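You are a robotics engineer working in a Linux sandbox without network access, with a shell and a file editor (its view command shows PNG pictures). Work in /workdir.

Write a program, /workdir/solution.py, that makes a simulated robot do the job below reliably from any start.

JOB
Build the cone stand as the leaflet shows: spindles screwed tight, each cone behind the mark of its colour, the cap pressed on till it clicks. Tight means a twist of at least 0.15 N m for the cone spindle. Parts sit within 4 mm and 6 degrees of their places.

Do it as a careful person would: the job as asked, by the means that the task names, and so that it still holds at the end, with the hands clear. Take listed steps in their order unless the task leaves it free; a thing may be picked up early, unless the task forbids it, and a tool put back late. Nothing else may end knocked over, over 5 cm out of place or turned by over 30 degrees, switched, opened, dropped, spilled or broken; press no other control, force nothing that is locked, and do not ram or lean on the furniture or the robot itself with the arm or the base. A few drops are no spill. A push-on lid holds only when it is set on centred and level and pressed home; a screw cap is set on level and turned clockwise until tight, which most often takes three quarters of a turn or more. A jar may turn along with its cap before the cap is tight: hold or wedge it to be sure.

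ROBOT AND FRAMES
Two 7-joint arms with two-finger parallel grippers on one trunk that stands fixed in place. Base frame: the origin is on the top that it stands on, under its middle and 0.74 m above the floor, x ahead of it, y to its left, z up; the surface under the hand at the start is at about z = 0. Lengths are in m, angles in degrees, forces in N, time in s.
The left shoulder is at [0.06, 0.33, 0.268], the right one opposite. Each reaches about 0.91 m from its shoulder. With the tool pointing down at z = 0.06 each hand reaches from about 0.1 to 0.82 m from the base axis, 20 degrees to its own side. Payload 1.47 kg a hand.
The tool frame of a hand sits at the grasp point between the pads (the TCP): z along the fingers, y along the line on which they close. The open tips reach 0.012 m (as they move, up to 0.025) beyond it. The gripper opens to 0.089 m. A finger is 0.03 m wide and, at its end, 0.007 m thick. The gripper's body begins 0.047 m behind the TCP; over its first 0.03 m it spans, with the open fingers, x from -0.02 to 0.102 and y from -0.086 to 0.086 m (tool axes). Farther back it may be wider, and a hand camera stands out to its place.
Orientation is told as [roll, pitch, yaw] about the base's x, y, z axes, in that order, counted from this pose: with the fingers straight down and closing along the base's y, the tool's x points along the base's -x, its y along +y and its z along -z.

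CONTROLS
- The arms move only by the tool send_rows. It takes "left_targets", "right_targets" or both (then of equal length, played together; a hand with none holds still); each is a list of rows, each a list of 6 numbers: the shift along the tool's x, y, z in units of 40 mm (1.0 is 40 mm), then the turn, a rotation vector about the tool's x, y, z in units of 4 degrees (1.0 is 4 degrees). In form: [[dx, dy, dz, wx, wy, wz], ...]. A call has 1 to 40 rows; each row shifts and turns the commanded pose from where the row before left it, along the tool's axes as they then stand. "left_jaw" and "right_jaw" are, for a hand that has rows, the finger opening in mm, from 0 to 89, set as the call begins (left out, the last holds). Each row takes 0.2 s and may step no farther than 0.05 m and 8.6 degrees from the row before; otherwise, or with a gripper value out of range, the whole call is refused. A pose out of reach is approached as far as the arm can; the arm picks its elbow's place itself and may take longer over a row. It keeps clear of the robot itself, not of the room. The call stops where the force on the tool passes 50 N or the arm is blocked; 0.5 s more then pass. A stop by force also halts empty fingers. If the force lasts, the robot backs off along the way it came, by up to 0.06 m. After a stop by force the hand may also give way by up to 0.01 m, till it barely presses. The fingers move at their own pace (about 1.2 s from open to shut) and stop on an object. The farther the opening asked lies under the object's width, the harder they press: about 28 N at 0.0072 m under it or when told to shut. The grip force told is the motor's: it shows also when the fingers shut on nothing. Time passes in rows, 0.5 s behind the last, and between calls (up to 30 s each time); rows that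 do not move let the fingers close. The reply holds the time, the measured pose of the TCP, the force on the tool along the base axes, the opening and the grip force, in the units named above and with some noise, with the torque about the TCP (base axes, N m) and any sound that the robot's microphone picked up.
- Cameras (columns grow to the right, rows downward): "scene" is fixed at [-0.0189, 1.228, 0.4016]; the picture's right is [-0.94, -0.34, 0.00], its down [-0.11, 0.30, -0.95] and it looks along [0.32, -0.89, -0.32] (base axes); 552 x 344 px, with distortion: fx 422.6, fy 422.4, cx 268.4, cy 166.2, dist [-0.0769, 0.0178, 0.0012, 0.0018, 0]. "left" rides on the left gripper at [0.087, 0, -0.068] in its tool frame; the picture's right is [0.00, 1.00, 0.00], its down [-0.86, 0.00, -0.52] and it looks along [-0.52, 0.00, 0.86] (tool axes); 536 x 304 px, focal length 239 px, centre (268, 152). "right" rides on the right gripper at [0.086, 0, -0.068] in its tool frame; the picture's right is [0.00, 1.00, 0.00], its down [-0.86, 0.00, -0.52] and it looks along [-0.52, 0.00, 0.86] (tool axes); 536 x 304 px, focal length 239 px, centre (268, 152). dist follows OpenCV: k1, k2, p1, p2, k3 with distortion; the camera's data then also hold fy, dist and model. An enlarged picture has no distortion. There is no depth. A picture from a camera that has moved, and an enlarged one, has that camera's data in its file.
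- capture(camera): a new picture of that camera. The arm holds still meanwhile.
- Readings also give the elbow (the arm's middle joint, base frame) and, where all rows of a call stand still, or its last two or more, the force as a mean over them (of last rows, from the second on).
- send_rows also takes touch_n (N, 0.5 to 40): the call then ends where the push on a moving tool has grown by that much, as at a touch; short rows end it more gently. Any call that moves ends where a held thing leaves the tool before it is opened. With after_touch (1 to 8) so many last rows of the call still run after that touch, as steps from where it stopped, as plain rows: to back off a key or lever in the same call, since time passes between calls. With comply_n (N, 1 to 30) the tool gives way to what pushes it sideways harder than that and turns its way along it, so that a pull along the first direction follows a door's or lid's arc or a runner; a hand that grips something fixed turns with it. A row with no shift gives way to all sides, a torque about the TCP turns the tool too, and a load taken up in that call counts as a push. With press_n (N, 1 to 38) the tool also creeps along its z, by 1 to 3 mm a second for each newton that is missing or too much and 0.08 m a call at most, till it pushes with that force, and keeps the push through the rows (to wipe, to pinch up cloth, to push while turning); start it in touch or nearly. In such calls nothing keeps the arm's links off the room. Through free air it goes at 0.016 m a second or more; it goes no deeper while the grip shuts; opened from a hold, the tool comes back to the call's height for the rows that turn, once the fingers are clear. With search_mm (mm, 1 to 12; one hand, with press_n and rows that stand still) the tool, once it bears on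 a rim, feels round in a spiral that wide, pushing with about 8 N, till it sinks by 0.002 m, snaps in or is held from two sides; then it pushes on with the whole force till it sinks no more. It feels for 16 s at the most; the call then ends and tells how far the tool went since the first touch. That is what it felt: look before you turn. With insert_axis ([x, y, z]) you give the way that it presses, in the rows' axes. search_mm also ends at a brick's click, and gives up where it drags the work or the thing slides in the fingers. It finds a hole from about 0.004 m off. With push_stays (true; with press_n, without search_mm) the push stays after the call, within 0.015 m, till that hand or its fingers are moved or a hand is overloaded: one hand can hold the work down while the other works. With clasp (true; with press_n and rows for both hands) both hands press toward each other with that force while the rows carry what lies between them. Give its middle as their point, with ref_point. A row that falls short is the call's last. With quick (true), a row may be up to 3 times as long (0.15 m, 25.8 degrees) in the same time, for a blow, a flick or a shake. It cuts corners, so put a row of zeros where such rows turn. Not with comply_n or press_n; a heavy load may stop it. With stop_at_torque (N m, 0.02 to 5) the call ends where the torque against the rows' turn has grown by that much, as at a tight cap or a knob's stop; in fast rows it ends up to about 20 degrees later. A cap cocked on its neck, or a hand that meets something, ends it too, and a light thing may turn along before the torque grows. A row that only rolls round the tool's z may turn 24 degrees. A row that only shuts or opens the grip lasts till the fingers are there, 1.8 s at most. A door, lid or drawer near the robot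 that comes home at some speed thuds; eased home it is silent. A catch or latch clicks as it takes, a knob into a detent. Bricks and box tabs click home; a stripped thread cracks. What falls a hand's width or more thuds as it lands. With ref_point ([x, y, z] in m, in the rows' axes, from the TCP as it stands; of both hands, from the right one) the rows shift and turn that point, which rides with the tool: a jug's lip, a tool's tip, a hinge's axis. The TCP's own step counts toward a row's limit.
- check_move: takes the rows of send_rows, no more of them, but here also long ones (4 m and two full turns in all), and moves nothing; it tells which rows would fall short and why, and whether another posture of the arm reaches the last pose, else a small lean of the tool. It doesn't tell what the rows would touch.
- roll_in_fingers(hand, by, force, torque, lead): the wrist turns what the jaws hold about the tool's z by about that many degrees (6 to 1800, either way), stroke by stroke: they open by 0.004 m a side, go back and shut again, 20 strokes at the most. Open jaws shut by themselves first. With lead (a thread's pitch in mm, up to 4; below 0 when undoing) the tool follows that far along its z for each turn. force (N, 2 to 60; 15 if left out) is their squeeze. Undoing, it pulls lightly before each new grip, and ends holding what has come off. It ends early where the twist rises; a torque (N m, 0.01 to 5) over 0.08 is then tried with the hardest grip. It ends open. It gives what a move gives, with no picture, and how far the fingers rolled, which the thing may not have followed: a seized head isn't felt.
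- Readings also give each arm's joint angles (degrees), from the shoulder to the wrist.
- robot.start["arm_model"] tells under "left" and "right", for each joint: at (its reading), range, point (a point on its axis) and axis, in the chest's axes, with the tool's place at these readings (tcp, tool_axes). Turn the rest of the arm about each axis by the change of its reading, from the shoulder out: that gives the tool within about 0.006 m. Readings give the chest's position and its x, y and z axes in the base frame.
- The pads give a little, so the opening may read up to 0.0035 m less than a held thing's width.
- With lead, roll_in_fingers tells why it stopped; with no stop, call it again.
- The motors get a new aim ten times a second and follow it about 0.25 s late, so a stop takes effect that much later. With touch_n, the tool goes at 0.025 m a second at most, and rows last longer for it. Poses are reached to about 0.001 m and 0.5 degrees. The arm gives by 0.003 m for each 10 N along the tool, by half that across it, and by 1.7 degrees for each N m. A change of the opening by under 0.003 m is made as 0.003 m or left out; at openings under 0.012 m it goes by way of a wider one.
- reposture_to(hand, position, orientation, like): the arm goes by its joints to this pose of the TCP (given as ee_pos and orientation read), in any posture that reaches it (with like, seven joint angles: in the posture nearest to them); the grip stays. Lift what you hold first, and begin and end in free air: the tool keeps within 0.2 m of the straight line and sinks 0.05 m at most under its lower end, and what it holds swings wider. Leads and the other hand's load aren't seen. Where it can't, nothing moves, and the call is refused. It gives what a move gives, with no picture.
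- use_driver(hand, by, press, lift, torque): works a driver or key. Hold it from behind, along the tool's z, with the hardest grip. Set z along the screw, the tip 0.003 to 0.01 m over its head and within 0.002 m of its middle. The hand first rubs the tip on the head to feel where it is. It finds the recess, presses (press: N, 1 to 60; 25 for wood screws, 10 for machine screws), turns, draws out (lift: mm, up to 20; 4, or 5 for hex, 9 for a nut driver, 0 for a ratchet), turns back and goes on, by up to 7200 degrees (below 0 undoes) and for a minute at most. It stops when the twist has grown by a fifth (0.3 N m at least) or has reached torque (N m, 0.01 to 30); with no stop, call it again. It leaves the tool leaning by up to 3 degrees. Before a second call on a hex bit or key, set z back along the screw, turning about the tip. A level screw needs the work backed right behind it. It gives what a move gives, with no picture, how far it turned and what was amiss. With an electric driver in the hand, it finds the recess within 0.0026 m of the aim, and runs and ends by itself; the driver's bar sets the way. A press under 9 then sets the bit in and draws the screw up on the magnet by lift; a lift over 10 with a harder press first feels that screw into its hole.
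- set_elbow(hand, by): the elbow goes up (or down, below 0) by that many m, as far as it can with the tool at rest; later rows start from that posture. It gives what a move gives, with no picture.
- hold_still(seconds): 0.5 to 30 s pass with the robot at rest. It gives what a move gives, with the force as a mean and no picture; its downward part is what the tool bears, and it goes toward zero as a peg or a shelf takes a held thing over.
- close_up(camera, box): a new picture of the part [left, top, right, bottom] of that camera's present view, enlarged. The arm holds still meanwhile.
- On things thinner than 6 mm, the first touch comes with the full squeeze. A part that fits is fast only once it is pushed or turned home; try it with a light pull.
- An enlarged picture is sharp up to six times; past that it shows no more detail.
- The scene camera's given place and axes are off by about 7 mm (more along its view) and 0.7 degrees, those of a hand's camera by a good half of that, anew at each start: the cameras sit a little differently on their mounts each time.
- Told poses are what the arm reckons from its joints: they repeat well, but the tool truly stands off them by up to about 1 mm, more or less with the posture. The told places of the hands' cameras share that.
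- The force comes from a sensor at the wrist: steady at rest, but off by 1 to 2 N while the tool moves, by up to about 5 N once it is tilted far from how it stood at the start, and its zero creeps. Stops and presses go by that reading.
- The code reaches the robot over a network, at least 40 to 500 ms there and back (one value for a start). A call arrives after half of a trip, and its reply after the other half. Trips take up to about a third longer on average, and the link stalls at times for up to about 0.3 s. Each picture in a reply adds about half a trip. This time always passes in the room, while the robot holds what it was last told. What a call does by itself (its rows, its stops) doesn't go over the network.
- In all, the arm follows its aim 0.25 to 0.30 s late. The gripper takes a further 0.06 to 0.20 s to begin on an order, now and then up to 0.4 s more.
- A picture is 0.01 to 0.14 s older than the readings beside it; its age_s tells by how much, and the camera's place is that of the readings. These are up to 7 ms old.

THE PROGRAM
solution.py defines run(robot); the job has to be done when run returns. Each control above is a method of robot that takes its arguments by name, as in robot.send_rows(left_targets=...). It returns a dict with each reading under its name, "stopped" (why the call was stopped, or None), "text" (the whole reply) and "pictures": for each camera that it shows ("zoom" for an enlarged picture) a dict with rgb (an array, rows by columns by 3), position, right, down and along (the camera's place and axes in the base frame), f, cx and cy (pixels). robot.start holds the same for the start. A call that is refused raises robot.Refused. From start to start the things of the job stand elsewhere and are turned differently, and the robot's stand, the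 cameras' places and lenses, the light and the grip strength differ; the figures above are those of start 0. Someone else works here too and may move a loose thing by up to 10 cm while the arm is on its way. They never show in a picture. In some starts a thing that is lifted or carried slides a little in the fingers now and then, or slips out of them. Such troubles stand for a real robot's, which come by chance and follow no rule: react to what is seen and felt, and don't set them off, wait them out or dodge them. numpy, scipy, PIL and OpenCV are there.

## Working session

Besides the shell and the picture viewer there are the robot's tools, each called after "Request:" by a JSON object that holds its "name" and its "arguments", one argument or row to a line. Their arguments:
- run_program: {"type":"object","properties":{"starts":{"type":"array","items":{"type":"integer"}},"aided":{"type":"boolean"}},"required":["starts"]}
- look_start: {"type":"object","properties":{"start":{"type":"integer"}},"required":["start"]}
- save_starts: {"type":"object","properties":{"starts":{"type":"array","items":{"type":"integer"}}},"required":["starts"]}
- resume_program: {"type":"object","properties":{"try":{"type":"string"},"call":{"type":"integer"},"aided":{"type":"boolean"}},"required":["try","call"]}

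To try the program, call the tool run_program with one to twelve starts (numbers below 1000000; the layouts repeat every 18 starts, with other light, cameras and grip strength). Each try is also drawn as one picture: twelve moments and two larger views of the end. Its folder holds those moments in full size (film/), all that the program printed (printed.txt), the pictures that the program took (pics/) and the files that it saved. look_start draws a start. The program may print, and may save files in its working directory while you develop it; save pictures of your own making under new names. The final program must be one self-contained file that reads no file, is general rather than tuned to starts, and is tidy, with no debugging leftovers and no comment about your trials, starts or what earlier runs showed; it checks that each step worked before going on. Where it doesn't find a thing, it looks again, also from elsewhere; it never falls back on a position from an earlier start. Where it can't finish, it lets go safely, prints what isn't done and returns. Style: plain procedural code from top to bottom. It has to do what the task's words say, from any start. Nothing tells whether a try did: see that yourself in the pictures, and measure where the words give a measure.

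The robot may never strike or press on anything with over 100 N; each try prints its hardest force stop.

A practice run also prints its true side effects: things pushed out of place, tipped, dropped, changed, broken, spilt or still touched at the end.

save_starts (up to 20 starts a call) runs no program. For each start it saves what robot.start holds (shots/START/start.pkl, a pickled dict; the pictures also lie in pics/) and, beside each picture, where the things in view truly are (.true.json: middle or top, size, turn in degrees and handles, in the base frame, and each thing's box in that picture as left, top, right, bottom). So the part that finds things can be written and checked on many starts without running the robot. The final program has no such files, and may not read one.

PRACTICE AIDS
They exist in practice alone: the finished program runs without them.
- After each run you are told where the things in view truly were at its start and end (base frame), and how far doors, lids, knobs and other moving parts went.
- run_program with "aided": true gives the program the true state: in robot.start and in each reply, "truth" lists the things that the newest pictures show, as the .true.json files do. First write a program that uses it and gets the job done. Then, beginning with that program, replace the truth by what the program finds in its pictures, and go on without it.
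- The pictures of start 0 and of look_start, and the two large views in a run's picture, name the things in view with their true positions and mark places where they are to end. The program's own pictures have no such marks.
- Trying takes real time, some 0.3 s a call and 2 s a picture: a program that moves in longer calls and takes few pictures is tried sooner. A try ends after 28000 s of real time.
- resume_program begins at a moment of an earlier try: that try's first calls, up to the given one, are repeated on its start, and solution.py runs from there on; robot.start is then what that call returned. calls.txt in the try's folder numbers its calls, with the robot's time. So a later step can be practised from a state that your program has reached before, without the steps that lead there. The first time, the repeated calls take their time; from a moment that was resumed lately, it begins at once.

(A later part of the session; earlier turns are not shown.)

View /workdir/tmp/a.png

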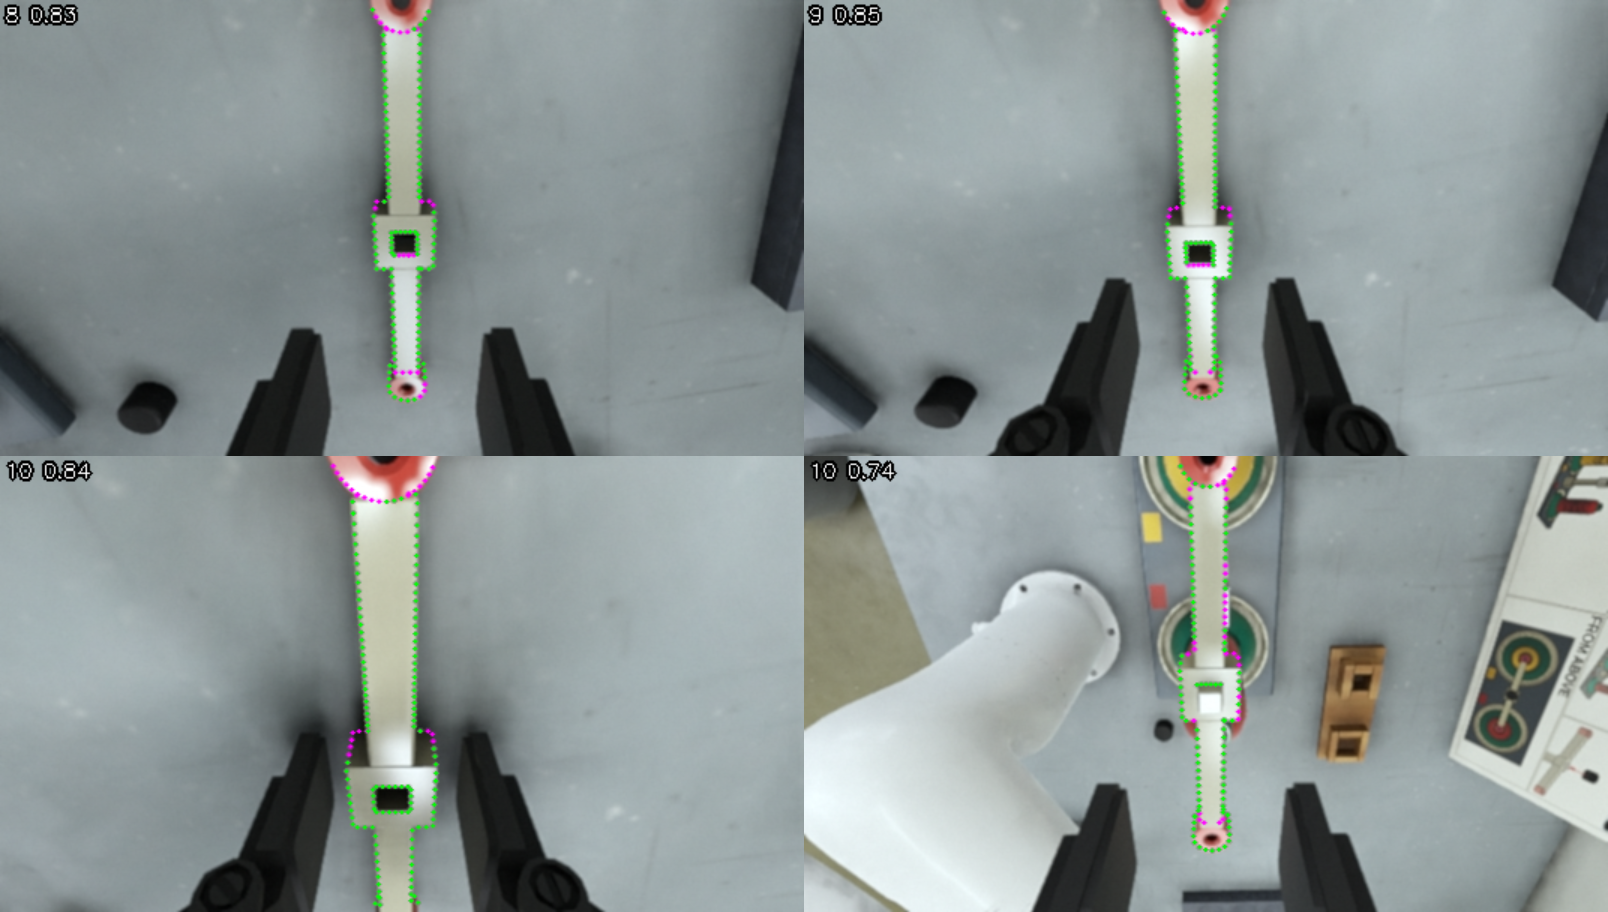

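```bash
cd /workdir; wc -l src/*.py; cat dev/build.sh
```

```text
  178 src/10_shapes.py
  221 src/20_arm.py
  116 src/30_move.py
  222 src/40_vision.py
  123 src/50_find.py
  166 src/55_look.py
  150 src/60_plan.py
  110 src/70_handle.py
  221 src/80_job.py
 1507 total
#!/bin/bash
# usage: build.sh final | build.sh dev [extra files...]   (RESUME=path for a resumed run)
cd /workdir
if [ "$1" = final ]; then cat src/*.py > solution.py
else shift; { cat src/*.py; echo "RESUME = '$RESUME'"; cat "$@" /dev/null; cat dev/wrap.py; cat dev/post.py 2>/dev/null; } > solution.py; fi
python3 -c "import ast;ast.parse(open('/workdir/solution.py').read())" && wc -l solution.py
```

```bash
cd /workdir; cat src/10_shapes.py src/20_arm.py
```

```text
"""Builds the cone stand in the leaflet's order.

Every thing is a pose and a few convex pieces. The same pieces are laid over the hand cameras'
pictures to measure where the thing is, and are used to keep the hands clear of it.
Poses are 4 x 4 matrices in the base frame, in metres; angles are in degrees.
"""
import itertools
from types import SimpleNamespace

import cv2
import numpy as np
from numpy.linalg import inv, norm
from scipy.spatial import ConvexHull
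from scipy.spatial.transform import Rotation

HANDS = ("left", "right")
state = SimpleNamespace()


class Failed(Exception):
    """A step cannot be done."""


# ---------------------------------------------------------------- poses

DOWN = np.diag([-1.0, 1.0, -1.0, 1.0])


def shift(x=0.0, y=0.0, z=0.0):
    pose = np.eye(4)
    pose[:3, 3] = x, y, z
    return pose


def turn(x=0.0, y=0.0, z=0.0):
    pose = np.eye(4)
    pose[:3, :3] = Rotation.from_rotvec([x, y, z], degrees=True).as_matrix()
    return pose


def apply(pose, points):
    return np.asarray(points) @ pose[:3, :3].T + pose[:3, 3]


def rotation_vector(pose):
    return Rotation.from_matrix(pose[:3, :3]).as_rotvec(degrees=True)


def heading(vector):
    return np.degrees(np.arctan2(vector[1], vector[0]))


def wrapped(angle):
    return (angle + 180) % 360 - 180


def lean(pose):
    """How far the pose's z axis is from upright."""
    return np.degrees(np.arccos(np.clip(pose[2, 2], -1, 1)))


def apart(a, b):
    return norm(a[:3, 3] - b[:3, 3])


def raised(pose, by):
    return shift(z=by) @ pose


def level(pose):
    """The frame at the pose's origin with the base's axes."""
    return shift(*pose[:3, 3])


# ---------------------------------------------------------------- shapes (in mm)

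# A tone is the mix of red, green and blue in which a piece is brighter than what lies round it,
# and then the weight given to an edge of any other colour.
LIGHT, DARK = (0.34, 0.33, 0.33, 0), (-0.34, -0.33, -0.33, 0)
WARM, BLUE = (1.0, 0.0, -1.0, 0), (-0.8, 0.0, 0.8, 0)
RED, YELLOW, GREEN = (1.0, -0.7, -0.3, 0), (0.5, 0.5, -1.0, 0), (-1.0, 0.7, 0.3, 0)
CREAM, PAINT, CHROME = (1.0, 0.3, -0.9, 0), (1.0, 0.3, -0.9, 0.3), (0, 0, 0, 0.4)


def block(length, width, bottom, top, x=0, y=0):
    return np.array([[x + a * length / 2, y + b * width / 2, z]
                     for a in (-1, 1) for b in (-1, 1) for z in {bottom, top}], float)


def lathe(*profile, x=0, y=0):
    angles = np.linspace(0, 2 * np.pi, 36, endpoint=False)
    return np.array([[x + r * np.cos(a), y + r * np.sin(a), z] for r, z in profile for a in angles])


def piece(points, tone=None, solid=True):
    """A convex piece. Its outline is looked for if it has a tone; if solid it hides and blocks."""
    points = np.asarray(points, float) / 1000
    planes = np.unique(ConvexHull(points).equations.round(7), axis=0) if solid else None
    return SimpleNamespace(points=points, tone=tone, planes=planes)


def face(points, tone):
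    return piece(points, tone, solid=False)


def cone_shape(tone):
    return [piece(lathe((45.7, 0), (45.7, 5), (30, 26)), GREEN),
            piece(lathe((26, 26), (26, 136), (23.7, 153), (13.8, 165)), tone),
            piece(lathe((13.4, 165), (13.4, 172)), GREEN)]


def on_leaflet(left, right, bottom, top, back=0):
    """A rectangle on the leaflet's leaning sheet."""
    return apply(shift(y=back - 96.5) @ turn(x=-27), [[x, 0, z] for x in (left, right) for z in (bottom, top)])


STUD_X, MARK_X, MARK_Y, SLAB_TOP, STUD_TOP, SOCKET_TOP = 85, 32, -55, 18, 42, 52
SHAPES = {
    "base": [piece(block(300, 136, 0, SLAB_TOP)),
             face(block(24, 16, SLAB_TOP, SLAB_TOP, -MARK_X, MARK_Y), WARM),
             face(block(24, 16, SLAB_TOP, SLAB_TOP, MARK_X, MARK_Y), WARM),
             piece(block(28, 28, SLAB_TOP, SOCKET_TOP), WARM),
             face(block(28, 28, SOCKET_TOP, SOCKET_TOP), LIGHT),
             piece(lathe((4, SLAB_TOP), (4, STUD_TOP - 1), (3, STUD_TOP), x=-STUD_X), LIGHT),
             piece(lathe((4, SLAB_TOP), (4, STUD_TOP - 1), (3, STUD_TOP), x=STUD_X), LIGHT)],
    "leaflet": [piece(np.vstack([on_leaflet(-210, 210, 0, 297), block(420, 193, 0, 0)])),
                face(on_leaflet(25, 175, 12, 82, -0.5), DARK)],
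    "backdrop": [piece(block(3000, 200, 0, 1000, y=210))],
    "rack": [piece(block(150, 60, 0, 12), WARM),
             piece(block(44, 44, 12, 33, -45)),
             piece(block(44, 44, 12, 33, 45))],
    "dish": [piece(lathe((52, 0), (54, 3))),
             face(lathe((52, 0), (57.7, 9)), CREAM),
             piece(lathe((12, 3), (12, 14))),
             face(lathe((4.5, 14)), DARK)],
    "spindle": [piece(lathe((12, 0), (12, 20)), BLUE),
                piece(lathe((11, 20), (7.6, 85.5), (2.8, 95)), BLUE)],
    "red cone": cone_shape(RED),
    "yellow cone": cone_shape(YELLOW),
    "lower pole": [piece(block(16, 16, 0, 150), PAINT),
                   face(block(15.2, 15.2, 150, 150), CHROME)],
    "upper pole": [piece(block(23.6, 23.6, 0, 32), CHROME),
                   piece(block(16, 16, 32, 140), PAINT),
                   face(block(15.2, 15.2, 140, 140), CHROME),
                   piece(block(9.4, 9.4, 140, 163.4), CHROME),
                   face(block(8.2, 8.2, 164, 164), CHROME)],
    "bar": [piece(block(24, 24, 0, 16), CREAM),
            face(block(10.6, 10.6, 16, 16), DARK),
            piece(block(64, 12, 0, 12, -44), CREAM),
            piece(block(64, 12, 0, 12, 44), CREAM),
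            piece(lathe((9.5, 0), (9.5, 14), x=-85), RED),
            piece(lathe((9.5, 0), (9.5, 14), x=85), RED)],
    "cap": [piece(lathe((12.2, 0), (12.2, 16), (10.6, 18)), DARK)],
}


def new_thing(kind, pose):
    return SimpleNamespace(kind=kind, pose=pose, pieces=SHAPES[kind], carrier=None, lost=False, refused=[])


def corners(thing):
    return np.vstack([p.points for p in thing.pieces])


def middle(thing):
    points = corners(thing)
    return apply(thing.pose, (points.min(0) + points.max(0)) / 2)


def top(thing):
    return apply(thing.pose, corners(thing))[:, 2].max()


def placed_planes(planes, pose):
    normals = planes[:, :3] @ pose[:3, :3].T
    return np.c_[normals, planes[:, 3] - normals @ pose[:3, 3]]


# ---------------------------------------------------------------- the arms' build

def act(control, **arguments):
    reply = getattr(state.robot, control)(**arguments)
    if "left_ee_pos" in reply:
        state.reading = reply
    return reply


def tcp(hand):
    pose = shift(*state.reading[hand + "_ee_pos"])
    pose[:3, :3] = Rotation.from_euler("xyz", state.reading[hand + "_orientation"], degrees=True).as_matrix()
    return pose @ DOWN


def joints(hand):
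    return np.array(state.reading[hand + "_joint angles"], float)


def gap(hand):
    return state.reading[hand + "_finger_gap"]


def force(hand):
    return np.array(state.reading[hand + "_contact_force"], float)


def other(hand):
    return HANDS[1 - HANDS.index(hand)]


def straight_arm(model, chest):
    """The arm's joint points, axes and tool with all joints at zero."""
    points, axes = np.array(model["point"]) + chest, np.array(model["axis"], float)
    tool = shift(*(np.array(model["tcp"]) + chest))
    tool[:3, :3] = np.array(model["tool_axes"]).T
    for j, angle in enumerate(model["at"]):
        back = shift(*points[j]) @ turn(*(-angle * axes[j] / norm(axes[j]))) @ shift(*-points[j])
        points[j + 1:] = apply(back, points[j + 1:])
        axes[j + 1:] = axes[j + 1:] @ back[:3, :3].T
        tool = back @ tool
    return SimpleNamespace(points=points, signs=axes.round().sum(1), tip=tool[:3, 3], tool=tool[:3, :3].round(),
                           limits=np.array(model["range"], float), shoulder=points[1],
                           column=SimpleNamespace(pose=shift(*points[1, :2]), pieces=COLUMN))


def about(axis, angles):
    """Rotation matrices about x, y or z (0, 1, 2), one for each angle in radians."""
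    i, j = (axis + 1) % 3, (axis + 2) % 3
    matrices = np.tile(np.eye(3), (len(angles), 1, 1))
    matrices[:, i, i] = matrices[:, j, j] = np.cos(angles)
    matrices[:, j, i], matrices[:, i, j] = np.sin(angles), -np.sin(angles)
    return matrices


def forward(hand, postures):
    """The joint points and the tool's pose for each row of joint angles."""
    arm = state.arms[hand]
    angles = np.radians(np.atleast_2d(postures) * arm.signs)
    rotation, points = np.eye(3), [np.tile(arm.points[0], (len(angles), 1))]
    for j, link in enumerate(np.diff(np.vstack([arm.points, arm.tip]), axis=0)):
        rotation = rotation @ about(1 if j % 2 else 2, angles[:, j])
        points.append(points[-1] + rotation @ link)
    poses = np.tile(np.eye(4), (len(angles), 1, 1))
    poses[:, :3, :3], poses[:, :3, 3] = rotation @ arm.tool, points[-1]
    return np.stack(points, 1), poses


def postures(hand, pose):
    """All joint angles that reach the pose, with the last joint taken in small steps."""
    arm = state.arms[hand]
    points, flange = arm.points, pose[:3, :3] @ arm.tool.T
    q7 = np.radians(np.arange(-168, 168.1, 1.5))
    frame6 = flange @ about(2, -q7)
    reach = pose[:3, 3] - flange @ (arm.tip - points[6]) - frame6 @ (points[6] - points[5]) - points[0]
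    upper, fore = points[3] - points[0], points[5] - points[3]
    length = norm(reach, axis=1)
    bend = (length ** 2 - upper @ upper - fore @ fore) / (2 * norm(upper) * norm(fore))
    q4 = np.arccos(np.clip(bend, -1, 1)) + np.arctan2(upper[0], upper[2]) - np.arctan2(fore[0], fore[2])
    elbow = about(1, q4)
    line0 = upper + elbow @ fore
    line0 /= norm(line0, axis=1, keepdims=True)
    side0 = np.cross([0, 1, 0], line0)
    line = reach / length[:, None]
    along = (frame6[:, :, 1] * line).sum(1)
    across = frame6[:, :, 1] - along[:, None] * line
    cosine = -(elbow[:, :, 2] * line0).sum(1) * along / (
        (elbow[:, :, 2] * side0).sum(1) * norm(across, axis=1) + 1e-12)
    across /= norm(across, axis=1, keepdims=True) + 1e-12
    exists = (np.abs(bend) < 1) & (np.abs(cosine) < 1)
    found = []
    for swivel in (1, -1):
        sine = swivel * np.sqrt(np.clip(1 - cosine ** 2, 0, 1))
        side = cosine[:, None] * across + sine[:, None] * np.cross(line, across)
        frame3 = (np.stack([line, side, np.cross(line, side)], 2)
                  @ np.stack([line0, side0, np.cross(line0, side0)], 1))
        wrist = (frame3 @ elbow).transpose(0, 2, 1) @ frame6
        q5, q6 = np.arctan2(-wrist[:, 0, 1], wrist[:, 1, 1]), np.arctan2(-wrist[:, 2, 0], wrist[:, 2, 2])
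        for sign in (1, -1):
            q1 = np.arctan2(sign * frame3[:, 1, 2], sign * frame3[:, 0, 2])
            q2 = sign * np.arccos(np.clip(frame3[:, 2, 2], -1, 1))
            q3 = np.arctan2(sign * frame3[:, 2, 1], -sign * frame3[:, 2, 0])
            found.append(np.stack([q1, q2, q3, q4, q5, q6, q7], 1)[exists])
    found = np.degrees(np.vstack(found)) * arm.signs
    return found[((found > arm.limits[:, 0] + 3) & (found < arm.limits[:, 1] - 3)).all(1)]


def awkwardness(angles):
    """Zero with the elbow up and every joint well within its range."""
    q1, q2, q3, q4, q5, q6, q7 = np.moveaxis(angles, -1, 0)
    return ((np.abs(q3) + np.abs(q5)) / 60 + np.maximum(q4 - 172, 0) / 4 + np.maximum(15 - q4, 0) / 10
            + np.maximum(np.abs(q7) - 120, 0) / 30 + np.maximum(np.abs(q1) - 140, 0) / 20
            + np.maximum(np.abs(q2) - 95, 0) / 10 + np.maximum(15 - q6, 0) / 15)


def posture(hand, pose, near=None):
    """The least awkward joint angles for the pose, or those close to `near`; None if out of reach."""
    found = postures(hand, pose)
    if not len(found):
        return None
    cost = awkwardness(found)
    if near is not None:
        cost = cost + norm(found - near, axis=1) / 20
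    return found[cost.argmin()]


# ---------------------------------------------------------------- clearance

def finger_tip(opening):
    """How far the fingertips reach beyond the TCP."""
    return np.sqrt(0.055 ** 2 - (opening / 2 - 0.0089) ** 2) - 0.030


def balls(xs, ys, zs, radius):
    return np.array([[x, y, z, radius] for x in xs for y in ys for z in zs], float) / 1000


HAND_BODY = np.vstack([
    balls([4], [-26, 0, 26], [-72, -98, -125], 29), balls([0], [0], [-150, -190, -230], 48),
    balls([-44], [-6, 6], [-91, -107], 17), balls([90], [0], [-82], 20),
    balls([42], [0], [-116], 12), balls([58], [0], [-105], 11), balls([73], [0], [-94], 11)])


def hand_balls(opening):
    """The hand as balls (x, y, z, radius) in the tool frame."""
    half, tip = opening * 500, finger_tip(opening) * 1000
    knuckle = np.interp(half, [0, 16, 44.5], [51, 66, 86]), np.interp(half, [0, 16, 44.5], [-38, -45, -67])
    finger = [balls([-11.5, -4, 4, 11.5], [half + 3.5], tip - np.array([3.5, 11, 19, 27, 35]), 3.6),
              balls([0], [half + 6], tip - np.array([16, 28]), 8)]
    for part in np.linspace(0, 1, 4):
        y, z = (1 - part) * np.array([half + 12, tip - 45]) + part * (np.array(knuckle) - [11, 4])
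        finger.append(balls([-6, 6], [y], [z], 12))
    finger = np.vstack(finger)
    return np.vstack([finger, finger * [1, -1, 1, 1], HAND_BODY])


def moved_balls(poses, local):
    poses = np.reshape(poses, (-1, 4, 4))
    centres = local[:, :3] @ poses[:, :3, :3].transpose(0, 2, 1) + poses[:, None, :3, 3]
    return np.c_[centres.reshape(-1, 3), np.tile(local[:, 3], len(poses))]


def arm_balls(hand, angles):
    """Balls along the upper arm and the forearm, for each row of joint angles."""
    points = forward(hand, angles)[0]
    centres = [(1 - part) * points[:, a] + part * points[:, b]
               for a, b in ((1, 3), (3, 5)) for part in (0.2, 0.4, 0.6, 0.8, 1)]
    return np.c_[np.vstack(centres), np.full(len(points) * len(centres), 0.055)]


def robot_balls(hand):
    return np.vstack([moved_balls(tcp(hand), hand_balls(gap(hand))), arm_balls(hand, joints(hand))])


COLUMN = [piece(lathe((64, 0), (64, 12))), piece(lathe((50, 0), (50, 200))),
          piece(lathe((50, 170), (72, 230), (72, 300), (50, 330)))]
MAST = SimpleNamespace(pose=np.eye(4), pieces=[piece(lathe((48, 0), (48, 120))),
                                               piece(lathe((40, 0), (40, 700), x=-20))])
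TABLE = SimpleNamespace(pose=np.eye(4), pieces=[piece(block(4000, 4000, -500, 0))])


def fixtures():
    return [arm.column for arm in state.arms.values()] + [MAST]


def solids(things):
    """For each solid piece: its planes, and the two corners of the box round it."""
    found = []
    for thing in things:
        for part in thing.pieces:
            if part.planes is not None:
                points = apply(thing.pose, part.points)
                found.append((placed_planes(part.planes, thing.pose), points.min(0), points.max(0)))
    return found


def clearance(spheres, obstacles, enough=0.05):
    """The least distance between the balls and the obstacles, told up to `enough`."""
    least, centres, radii = enough, spheres[:, :3], spheres[:, 3]
    low, high = centres - radii[:, None] - enough, centres + radii[:, None] + enough
    for planes, bottom, ceiling in obstacles:
        near = ((high > bottom) & (low < ceiling)).all(1)
        if near.any():
            beyond = (centres[near] @ planes[:, :3].T + planes[:, 3]).max(1)
            boxed = norm(np.maximum(0, np.maximum(bottom - centres[near], centres[near] - ceiling)), axis=1)
            least = min(least, (np.maximum(beyond, np.where(boxed > 0, boxed, -1)) - radii[near]).min())
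    return least


def ball_clearance(first, second):
    return (norm(first[:, None, :3] - second[:, :3], axis=2) - first[:, None, 3] - second[:, 3]).min()


def line_of(start, end, step=0.012):
    """Poses from start to end, on a straight line and with an even turn."""
    twist = rotation_vector(inv(start) @ end)
    count = int(max(1, np.ceil(apart(start, end) / step), np.ceil(norm(twist) / 8)))
    return [shift(*(end[:3, 3] - start[:3, 3]) * part) @ start @ turn(*twist * part)
            for part in np.linspace(0, 1, count + 1)]
```

```bash
cd /workdir; cat src/30_move.py src/40_vision.py
```

```text
# ---------------------------------------------------------------- moving

def rows_along(poses):
    steps = [inv(a) @ b for a, b in zip(poses, poses[1:])]
    return [np.r_[step[:3, 3] / 0.04, rotation_vector(step) / 4].tolist() for step in steps]


def send(hand, goals, jaw=None, **options):
    """Takes the hand through the poses, one row each, and returns the last reply."""
    if jaw is not None:
        options[hand + "_jaw"] = float(np.clip(jaw * 1000, 0, 89))
    for first in range(0, len(goals), 40):
        part = goals[first:first + 40]
        reply = act("send_rows", **{hand + "_targets": rows_along([state.aims[hand]] + part)}, **options)
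        is_free_of_load = norm(force(hand)) < 2
        state.aims[hand] = part[-1]
        if reply["stopped"] or (is_free_of_load and apart(tcp(hand), part[-1]) > 0.003):
            state.aims[hand] = tcp(hand)
            break
    check_load(hand)
    return reply


def move(hand, goal, step=0.04, **options):
    """Goes in a straight line."""
    return send(hand, line_of(state.aims[hand], goal, step)[1:], **options)


def move_freely(hand, goal, **options):
    """Goes in a straight line on which nothing should be met."""
    reply = move(hand, goal, **options)
    if reply["stopped"] or apart(tcp(hand), goal) > 0.008:
        raise Failed("the %s hand did not get where it should (%s)" % (hand, reply["stopped"] or "out of reach"))


def can_move(hand, *goals):
    poses = [tcp(hand)]
    for goal in goals:
        poses += line_of(poses[-1], goal, 0.03)[1:]
    return "every row is in reach" in act("check_move", **{hand + "_targets": rows_along(poses)[:40]})["text"]


def set_jaw(hand, opening):
    if abs(gap(hand) - opening) > 0.003:
        send(hand, [state.aims[hand]], jaw=opening)


def steady_force(hand):
    act("hold_still", seconds=0.5)
    return force(hand)


def check_load(hand):
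    """Keeps a held thing's pose with the hand, and notices if it has left the fingers."""
    load = state.loads[hand]
    if load:
        load.thing.pose = tcp(hand) @ inv(load.grasp)
        if gap(hand) < load.width - 0.006:
            state.loads[hand] = None
            load.thing.lost = True
            raise Failed("the %s slipped out of the fingers" % load.thing.kind)


def standing_things():
    held = [load.thing for load in state.loads.values() if load]
    return [thing for thing in state.things if not thing.lost and not any(thing is h for h in held)]


def path_clearance(hand, angles, poses):
    """The least room round the hand, its load and the arm on a way."""
    body = hand_balls(gap(hand))
    load = state.loads[hand]
    if load:
        points = apply(inv(load.grasp), corners(load.thing)[::3])
        body = np.vstack([body, np.c_[points, np.full(len(points), 0.003)]])
    body = moved_balls(poses, body)
    links = arm_balls(hand, angles)
    room = solids(standing_things() + [TABLE])
    return min(clearance(np.vstack([body, links]), room), clearance(body, solids(fixtures())) + 0.015,
               ball_clearance(np.vstack([body[::7], links]), robot_balls(other(hand))[::3]) - 0.02)


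def travel(hand, goal, angles=None):
    """Takes the hand to a pose in free air, over whatever stands between."""
    angles = posture(hand, goal) if angles is None else angles
    if angles is None:
        raise Failed("a pose is out of the %s hand's reach" % hand)
    start = tcp(hand)
    if np.abs(angles - joints(hand)).max() < 25 and apart(start, goal) < 0.1:
        if path_clearance(hand, [joints(hand), angles], line_of(start, goal)) > 0.008:
            return move_freely(hand, goal)
    for height in np.arange(min(start[2, 3], goal[2, 3]), 0.56, 0.025):
        start, now = tcp(hand), joints(hand)
        first, last = (raised(pose, max(0, height - pose[2, 3])) for pose in (start, goal))
        ends = now if height <= start[2, 3] else posture(hand, first, now), posture(hand, last, angles)
        if ends[0] is None or ends[1] is None:
            continue
        way = np.linspace(*ends, int(np.abs(ends[1] - ends[0]).max() / 3) + 2)
        if path_clearance(hand, way, forward(hand, way)[1]) < 0.03:
            continue
        if apart(first, start) > 0.002:
            move_freely(hand, first)
        orientation = Rotation.from_matrix((last @ DOWN)[:3, :3]).as_euler("xyz", degrees=True)
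        try:
            reply = act("reposture_to", hand=hand, position=last[:3, 3].tolist(),
                        orientation=orientation.tolist(), like=ends[1].tolist())
        except state.robot.Refused:
            continue
        state.aims[hand] = tcp(hand) if reply["stopped"] else last
        check_load(hand)
        if reply["stopped"]:
            raise Failed("the %s arm was stopped on its way (%s)" % (hand, reply["stopped"]))
        return move_freely(hand, goal)
    raise Failed("no clear way for the %s hand" % hand)


# ---------------------------------------------------------------- measuring in pictures

def mount_of(hand, picture):
    """The camera's told pose in the tool frame."""
    pose = shift(*picture["position"])
    pose[:3, :3] = Rotation.from_matrix(np.array([picture[k] for k in ("right", "down", "along")]).T).as_matrix()
    return inv(tcp(hand)) @ pose


def new_view(hand, picture):
    rgb = np.asarray(picture["rgb"], np.float32)
    return SimpleNamespace(hand=hand, tool=tcp(hand), f=picture["f"], rgb=rgb, size=np.array(rgb.shape[1::-1]),
                           centre=np.array([picture["cx"], picture["cy"]]) - 0.5,
                           smooth=cv2.GaussianBlur(rgb, (0, 0), 0.8),
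                           robot=np.vstack([robot_balls(h) for h in HANDS]))


def blank_view(hand, tool):
    """What the whole picture would cover with the tool at this pose."""
    lens = state.lenses[hand]
    return SimpleNamespace(hand=hand, tool=tool, f=lens.f, size=lens.size, centre=lens.centre,
                           robot=moved_balls(tool, hand_balls(gap(hand))))


def camera(view):
    return view.tool @ state.mounts[view.hand]


def project(view, points):
    local = apply(inv(camera(view)), points)
    return view.centre + view.f * local[..., :2] / np.maximum(local[..., 2:], 0.005)


def on_level(view, pixels, height):
    """Where the rays of these pixels meet a level plane."""
    pixels, eye = np.asarray(pixels, float), camera(view)
    rays = np.concatenate([(pixels - view.centre) / view.f, np.ones(pixels.shape[:-1] + (1,))], -1) @ eye[:3, :3].T
    return eye[:3, 3] + rays * (height - eye[2, 3]) / np.minimum(rays[..., 2:], -1e-3)


def inside(view, pixels, margin=4):
    return ((pixels > margin) & (pixels < view.size - 1 - margin)).all(-1)


def take(hand, points=None, margin=0.012):
    """A new picture: the whole one, or one enlarged round these points."""
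    if points is None:
        return new_view(hand, act("capture", camera=hand)["pictures"][hand])
    whole = blank_view(hand, tcp(hand))
    pixels = np.clip(project(whole, points), 0, whole.size)
    border = margin * whole.f / norm(np.mean(points, 0) - camera(whole)[:3, 3])
    share = np.clip(((np.ptp(pixels, axis=0) + 2 * border) / whole.size).max(), 1 / 6, 1)
    corner = np.clip((pixels.min(0) + pixels.max(0) - share * whole.size) / 2, 0, (1 - share) * whole.size)
    box = np.r_[corner, corner + share * whole.size].round(2).tolist()
    return new_view(hand, act("close_up", camera=hand, box=box)["pictures"]["zoom"])


def hidden(view, points, thing):
    """Which of these points of the thing lie behind the robot or behind a solid piece."""
    eye = camera(view)[:3, 3]
    lengths = norm(points - eye, axis=1)
    rays = (points - eye) / lengths[:, None]
    spheres = view.robot[norm(view.robot[:, :3] - eye, axis=1) > view.robot[:, 3] + 0.02]
    depth = np.clip(rays @ (spheres[:, :3] - eye).T, 0, lengths[:, None])
    squares = ((spheres[:, :3] - eye) ** 2).sum(1) - 2 * depth * (rays @ (spheres[:, :3] - eye).T) + depth ** 2
    covered = (squares < (spheres[:, 3] + 0.002) ** 2).any(1)
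    others = [t for t in state.things if t is not thing and not t.lost] + fixtures()
    for owners, swell, short in (([thing], -0.0004, 0), (others, 0.0012, 0.004)):
        for planes, _, _ in solids(owners):
            start = planes[:, :3] @ eye + planes[:, 3] - swell
            slope = rays @ planes[:, :3].T + 1e-12
            crossing = -start / slope
            covered |= (np.where(slope < 0, crossing, 0).max(1)
                        < np.minimum(np.where(slope > 0, crossing, 9).min(1), lengths - short))
    return covered


def outline(thing, view):
    """Points on the thing's outlines that the view shows, their outward normals and their tones."""
    found, rings = [np.zeros((0, 9))], []
    for part in thing.pieces:
        world = apply(thing.pose, part.points)
        if part.tone is None or apply(inv(camera(view)), world)[:, 2].min() < 0.01:
            continue
        pixels = project(view, world)
        ring = cv2.convexHull(pixels.astype(np.float32), returnPoints=False)[:, 0]
        rings.append((part.tone, pixels[ring].astype(np.float32)))
        ring = np.r_[ring, ring[0]]
        sides = np.diff(pixels[ring], axis=0)
        walked = np.r_[0, np.cumsum(norm(sides, axis=1) + 1e-6)]
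        count = int(np.clip(walked[-1] / 5, 20, 90))
        at = (np.arange(count) + 0.5) * walked[-1] / count
        side = np.searchsorted(walked, at) - 1
        part_way = ((at - walked[side]) / np.diff(walked)[side])[:, None]
        points = (1 - part_way) * part.points[ring[side]] + part_way * part.points[ring[side + 1]]
        normals = sides[side, ::-1] * [1, -1] / np.diff(walked)[side, None]
        found.append(np.c_[points, normals, np.tile(part.tone, (count, 1))])
    found = np.vstack(found)
    world = apply(thing.pose, found[:, :3])
    pixels, outer = project(view, world), np.ones(len(world), bool)
    for tone, ring in rings:
        if not tone[3]:
            same = np.flatnonzero((found[:, 5:] == tone).all(1))
            outer[same] &= np.array([cv2.pointPolygonTest(ring, pixel, True) < 0.3 for pixel in pixels[same].tolist()])
    shown = outer & inside(view, pixels)
    shown[shown] = ~hidden(view, world[shown], thing)
    return SimpleNamespace(points=found[shown, :3], normals=found[shown, 3:5], tones=found[shown, 5:],
                           share=shown.sum() / max(outer.sum(), 1))


def nudge(frame, amounts):
    """A small motion (shifts in m, turns in degrees) about the frame's origin and axes."""
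    return frame @ shift(*amounts[:3]) @ turn(*amounts[3:]) @ inv(frame)


def slide(thing, view, frame, span):
    """Moves the thing, within the span, to where its outlines best lie on the picture's edges."""
    seen = outline(thing, view)
    if len(seen.points) < 8:
        return
    some = slice(None, None, len(seen.points) // 130 + 1)
    local = apply(inv(frame) @ thing.pose, seen.points[some])
    free = np.flatnonzero(span)
    steps = 33 if len(free) < 3 else 15
    units = np.zeros((steps ** len(free), 6))
    units[:, free] = list(itertools.product(np.linspace(-1, 1, steps), repeat=len(free)))
    trials = units * span
    pixels = project(view, apply(frame, local + trials[:, None, :3] + np.cross(np.radians(trials[:, None, 3:]), local)))
    x, y = np.moveaxis(np.clip(pixels.round().astype(int), 0, view.size - 1), -1, 0)
    blur = max(0.8, max(span[:3]) / steps * view.f / norm(middle(thing) - camera(view)[:3, 3]))
    dy, dx = np.gradient(cv2.GaussianBlur(view.rgb, (0, 0), blur), axis=(0, 1))
    score = -0.03 * (units ** 2).sum(1) * len(local)
    for tone in np.unique(seen.tones[some], axis=0):
        own = (seen.tones[some] == tone).all(1)
        drops = []
        for mix in (tone[:3], np.full(3, tone[3] / 2)):
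            slope = np.stack([dx @ mix, dy @ mix], -1)
            slope /= norm(slope, axis=2, keepdims=True) + 5 / blur
            drops.append(-(slope[y[:, own], x[:, own]] * seen.normals[some][own]).sum(2))
        score += (np.maximum(drops[0], np.abs(drops[1])) ** 2 * inside(view, pixels[:, own], 0)).sum(1)
    thing.pose = nudge(frame, trials[score.argmax()]) @ thing.pose


def edges(thing, view, reach):
    """For each outline point, the plane through the camera that holds the nearest fitting edge."""
    seen = outline(thing, view)
    pixel = norm(middle(thing) - camera(view)[:3, 3]) / view.f
    result = SimpleNamespace(view=view, points=seen.points[:0], planes=seen.points[:0], pixel=pixel,
                             misses=np.zeros(0), shown=len(seen.points), share=seen.share)
    if len(seen.points) < 8:
        return result
    radius = int(np.clip(reach / pixel, 3, 30))
    offsets = np.arange(-radius - 1, radius + 2)
    pixels = project(view, apply(thing.pose, seen.points))
    grid = (pixels[:, None] + offsets[:, None] * seen.normals[:, None]).astype(np.float32)
    values = cv2.remap(view.smooth, grid[..., 0], grid[..., 1], cv2.INTER_LINEAR, borderMode=cv2.BORDER_REPLICATE)
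    change = (values[:, :-2] - values[:, 2:]) / 2
    drop = np.maximum((change * seen.tones[:, None, :3]).sum(2), norm(change, axis=2) * seen.tones[:, 3:])
    peaks = drop[:, 1:-1] * (drop[:, 1:-1] >= drop[:, :-2]) * (drop[:, 1:-1] >= drop[:, 2:])
    best = (np.sqrt(np.maximum(peaks, 0)) * np.exp(-0.5 * (offsets[2:-2] / radius) ** 2)).argmax(1)
    before, peak, after = (drop[np.arange(len(best)), best + k] for k in range(3))
    misses = offsets[2:-2][best] + np.clip((before - after) / np.minimum(2 * (before + after) - 4 * peak, -1e-6), -1, 1)
    good = (peak > 2) & (peak >= before) & (peak >= after)
    spots = (pixels + misses[:, None] * seen.normals - view.centre) / view.f
    planes = np.c_[seen.normals, -(spots * seen.normals).sum(1)]
    result.points, result.misses = seen.points[good], misses[good]
    result.planes = (planes / norm(planes, axis=1, keepdims=True))[good]
    return result


def solve(thing, prior, sightings, frame, spread, tolerance, mount_spread=(0,) * 6, play=0):
    """Sets the thing's pose, and if asked the camera's mount, so that outlines lie on their edges.

    The spreads say how far each may differ from what was known; `play` is the error of each told tool pose.
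    Blur may make all outlines of a picture a little too wide or too narrow; that is allowed for too.
    """
    hand = sightings[0].view.hand
    mount = state.mounts[hand]
    units = np.tile([1, 1, 1, np.pi / 180, np.pi / 180, np.pi / 180], 2)
    spread = np.r_[spread, mount_spread]
    offset = inv(frame) @ thing.pose @ inv(prior) @ frame
    amounts = np.r_[offset[:3, 3], rotation_vector(offset), np.zeros(6)]
    for _ in range(6):
        normal, wanted = np.eye(12), -np.divide(amounts, spread, out=np.zeros(12), where=spread > 0)
        for sighting in sightings:
            to_camera = inv(camera(sighting.view)) @ frame
            local = apply(inv(frame) @ thing.pose, sighting.points)
            seen, planes = apply(to_camera, local), sighting.planes
            turned = planes @ to_camera[:3, :3]
            misses = (planes * seen).sum(1)
            slopes = np.c_[turned, np.cross(local, turned), -planes, -np.cross(seen, planes)] * units * spread
            noise = max(0.00015, sighting.pixel / 3)
            weights = 10 / (len(misses) + 10) / noise ** 2 / (1 + (misses / max(tolerance, noise)) ** 2)
            shared = np.c_[planes * play, np.full(len(planes), noise)]
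            loose = shared.T * weights
            weighted = slopes.T * weights - (loose @ slopes).T @ np.linalg.solve(loose @ shared + np.eye(4), loose)
            normal += weighted @ slopes
            wanted -= weighted @ misses
        amounts += np.linalg.solve(normal, wanted) * spread
        thing.pose = nudge(frame, amounts[:6]) @ prior
        state.mounts[hand] = mount @ shift(*amounts[6:9]) @ turn(*amounts[9:])


def match(thing, view, frame, spread, span):
    """Fits the thing to the view. The result's `support` is the share of its outline that lies on edges."""
    prior, best = thing.pose, None
    slide(thing, view, frame, np.array(span, float))
    for start in (thing.pose, prior):
        thing.pose = start
        for reach in (0.003, 0.0015, 0.0008):
            solve(thing, prior, [edges(thing, view, reach)], frame, spread, reach / 4)
        sighting = edges(thing, view, 0.002)
        close = np.abs(sighting.misses) < max(1, 0.0007 / sighting.pixel)
        sighting.support, sighting.pose = close.sum() / max(sighting.shown, 20), thing.pose
        if not best or sighting.support > best.support:
            best = sighting
        if best.support > 0.85:
            break
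    thing.pose = best.pose
    return best
```

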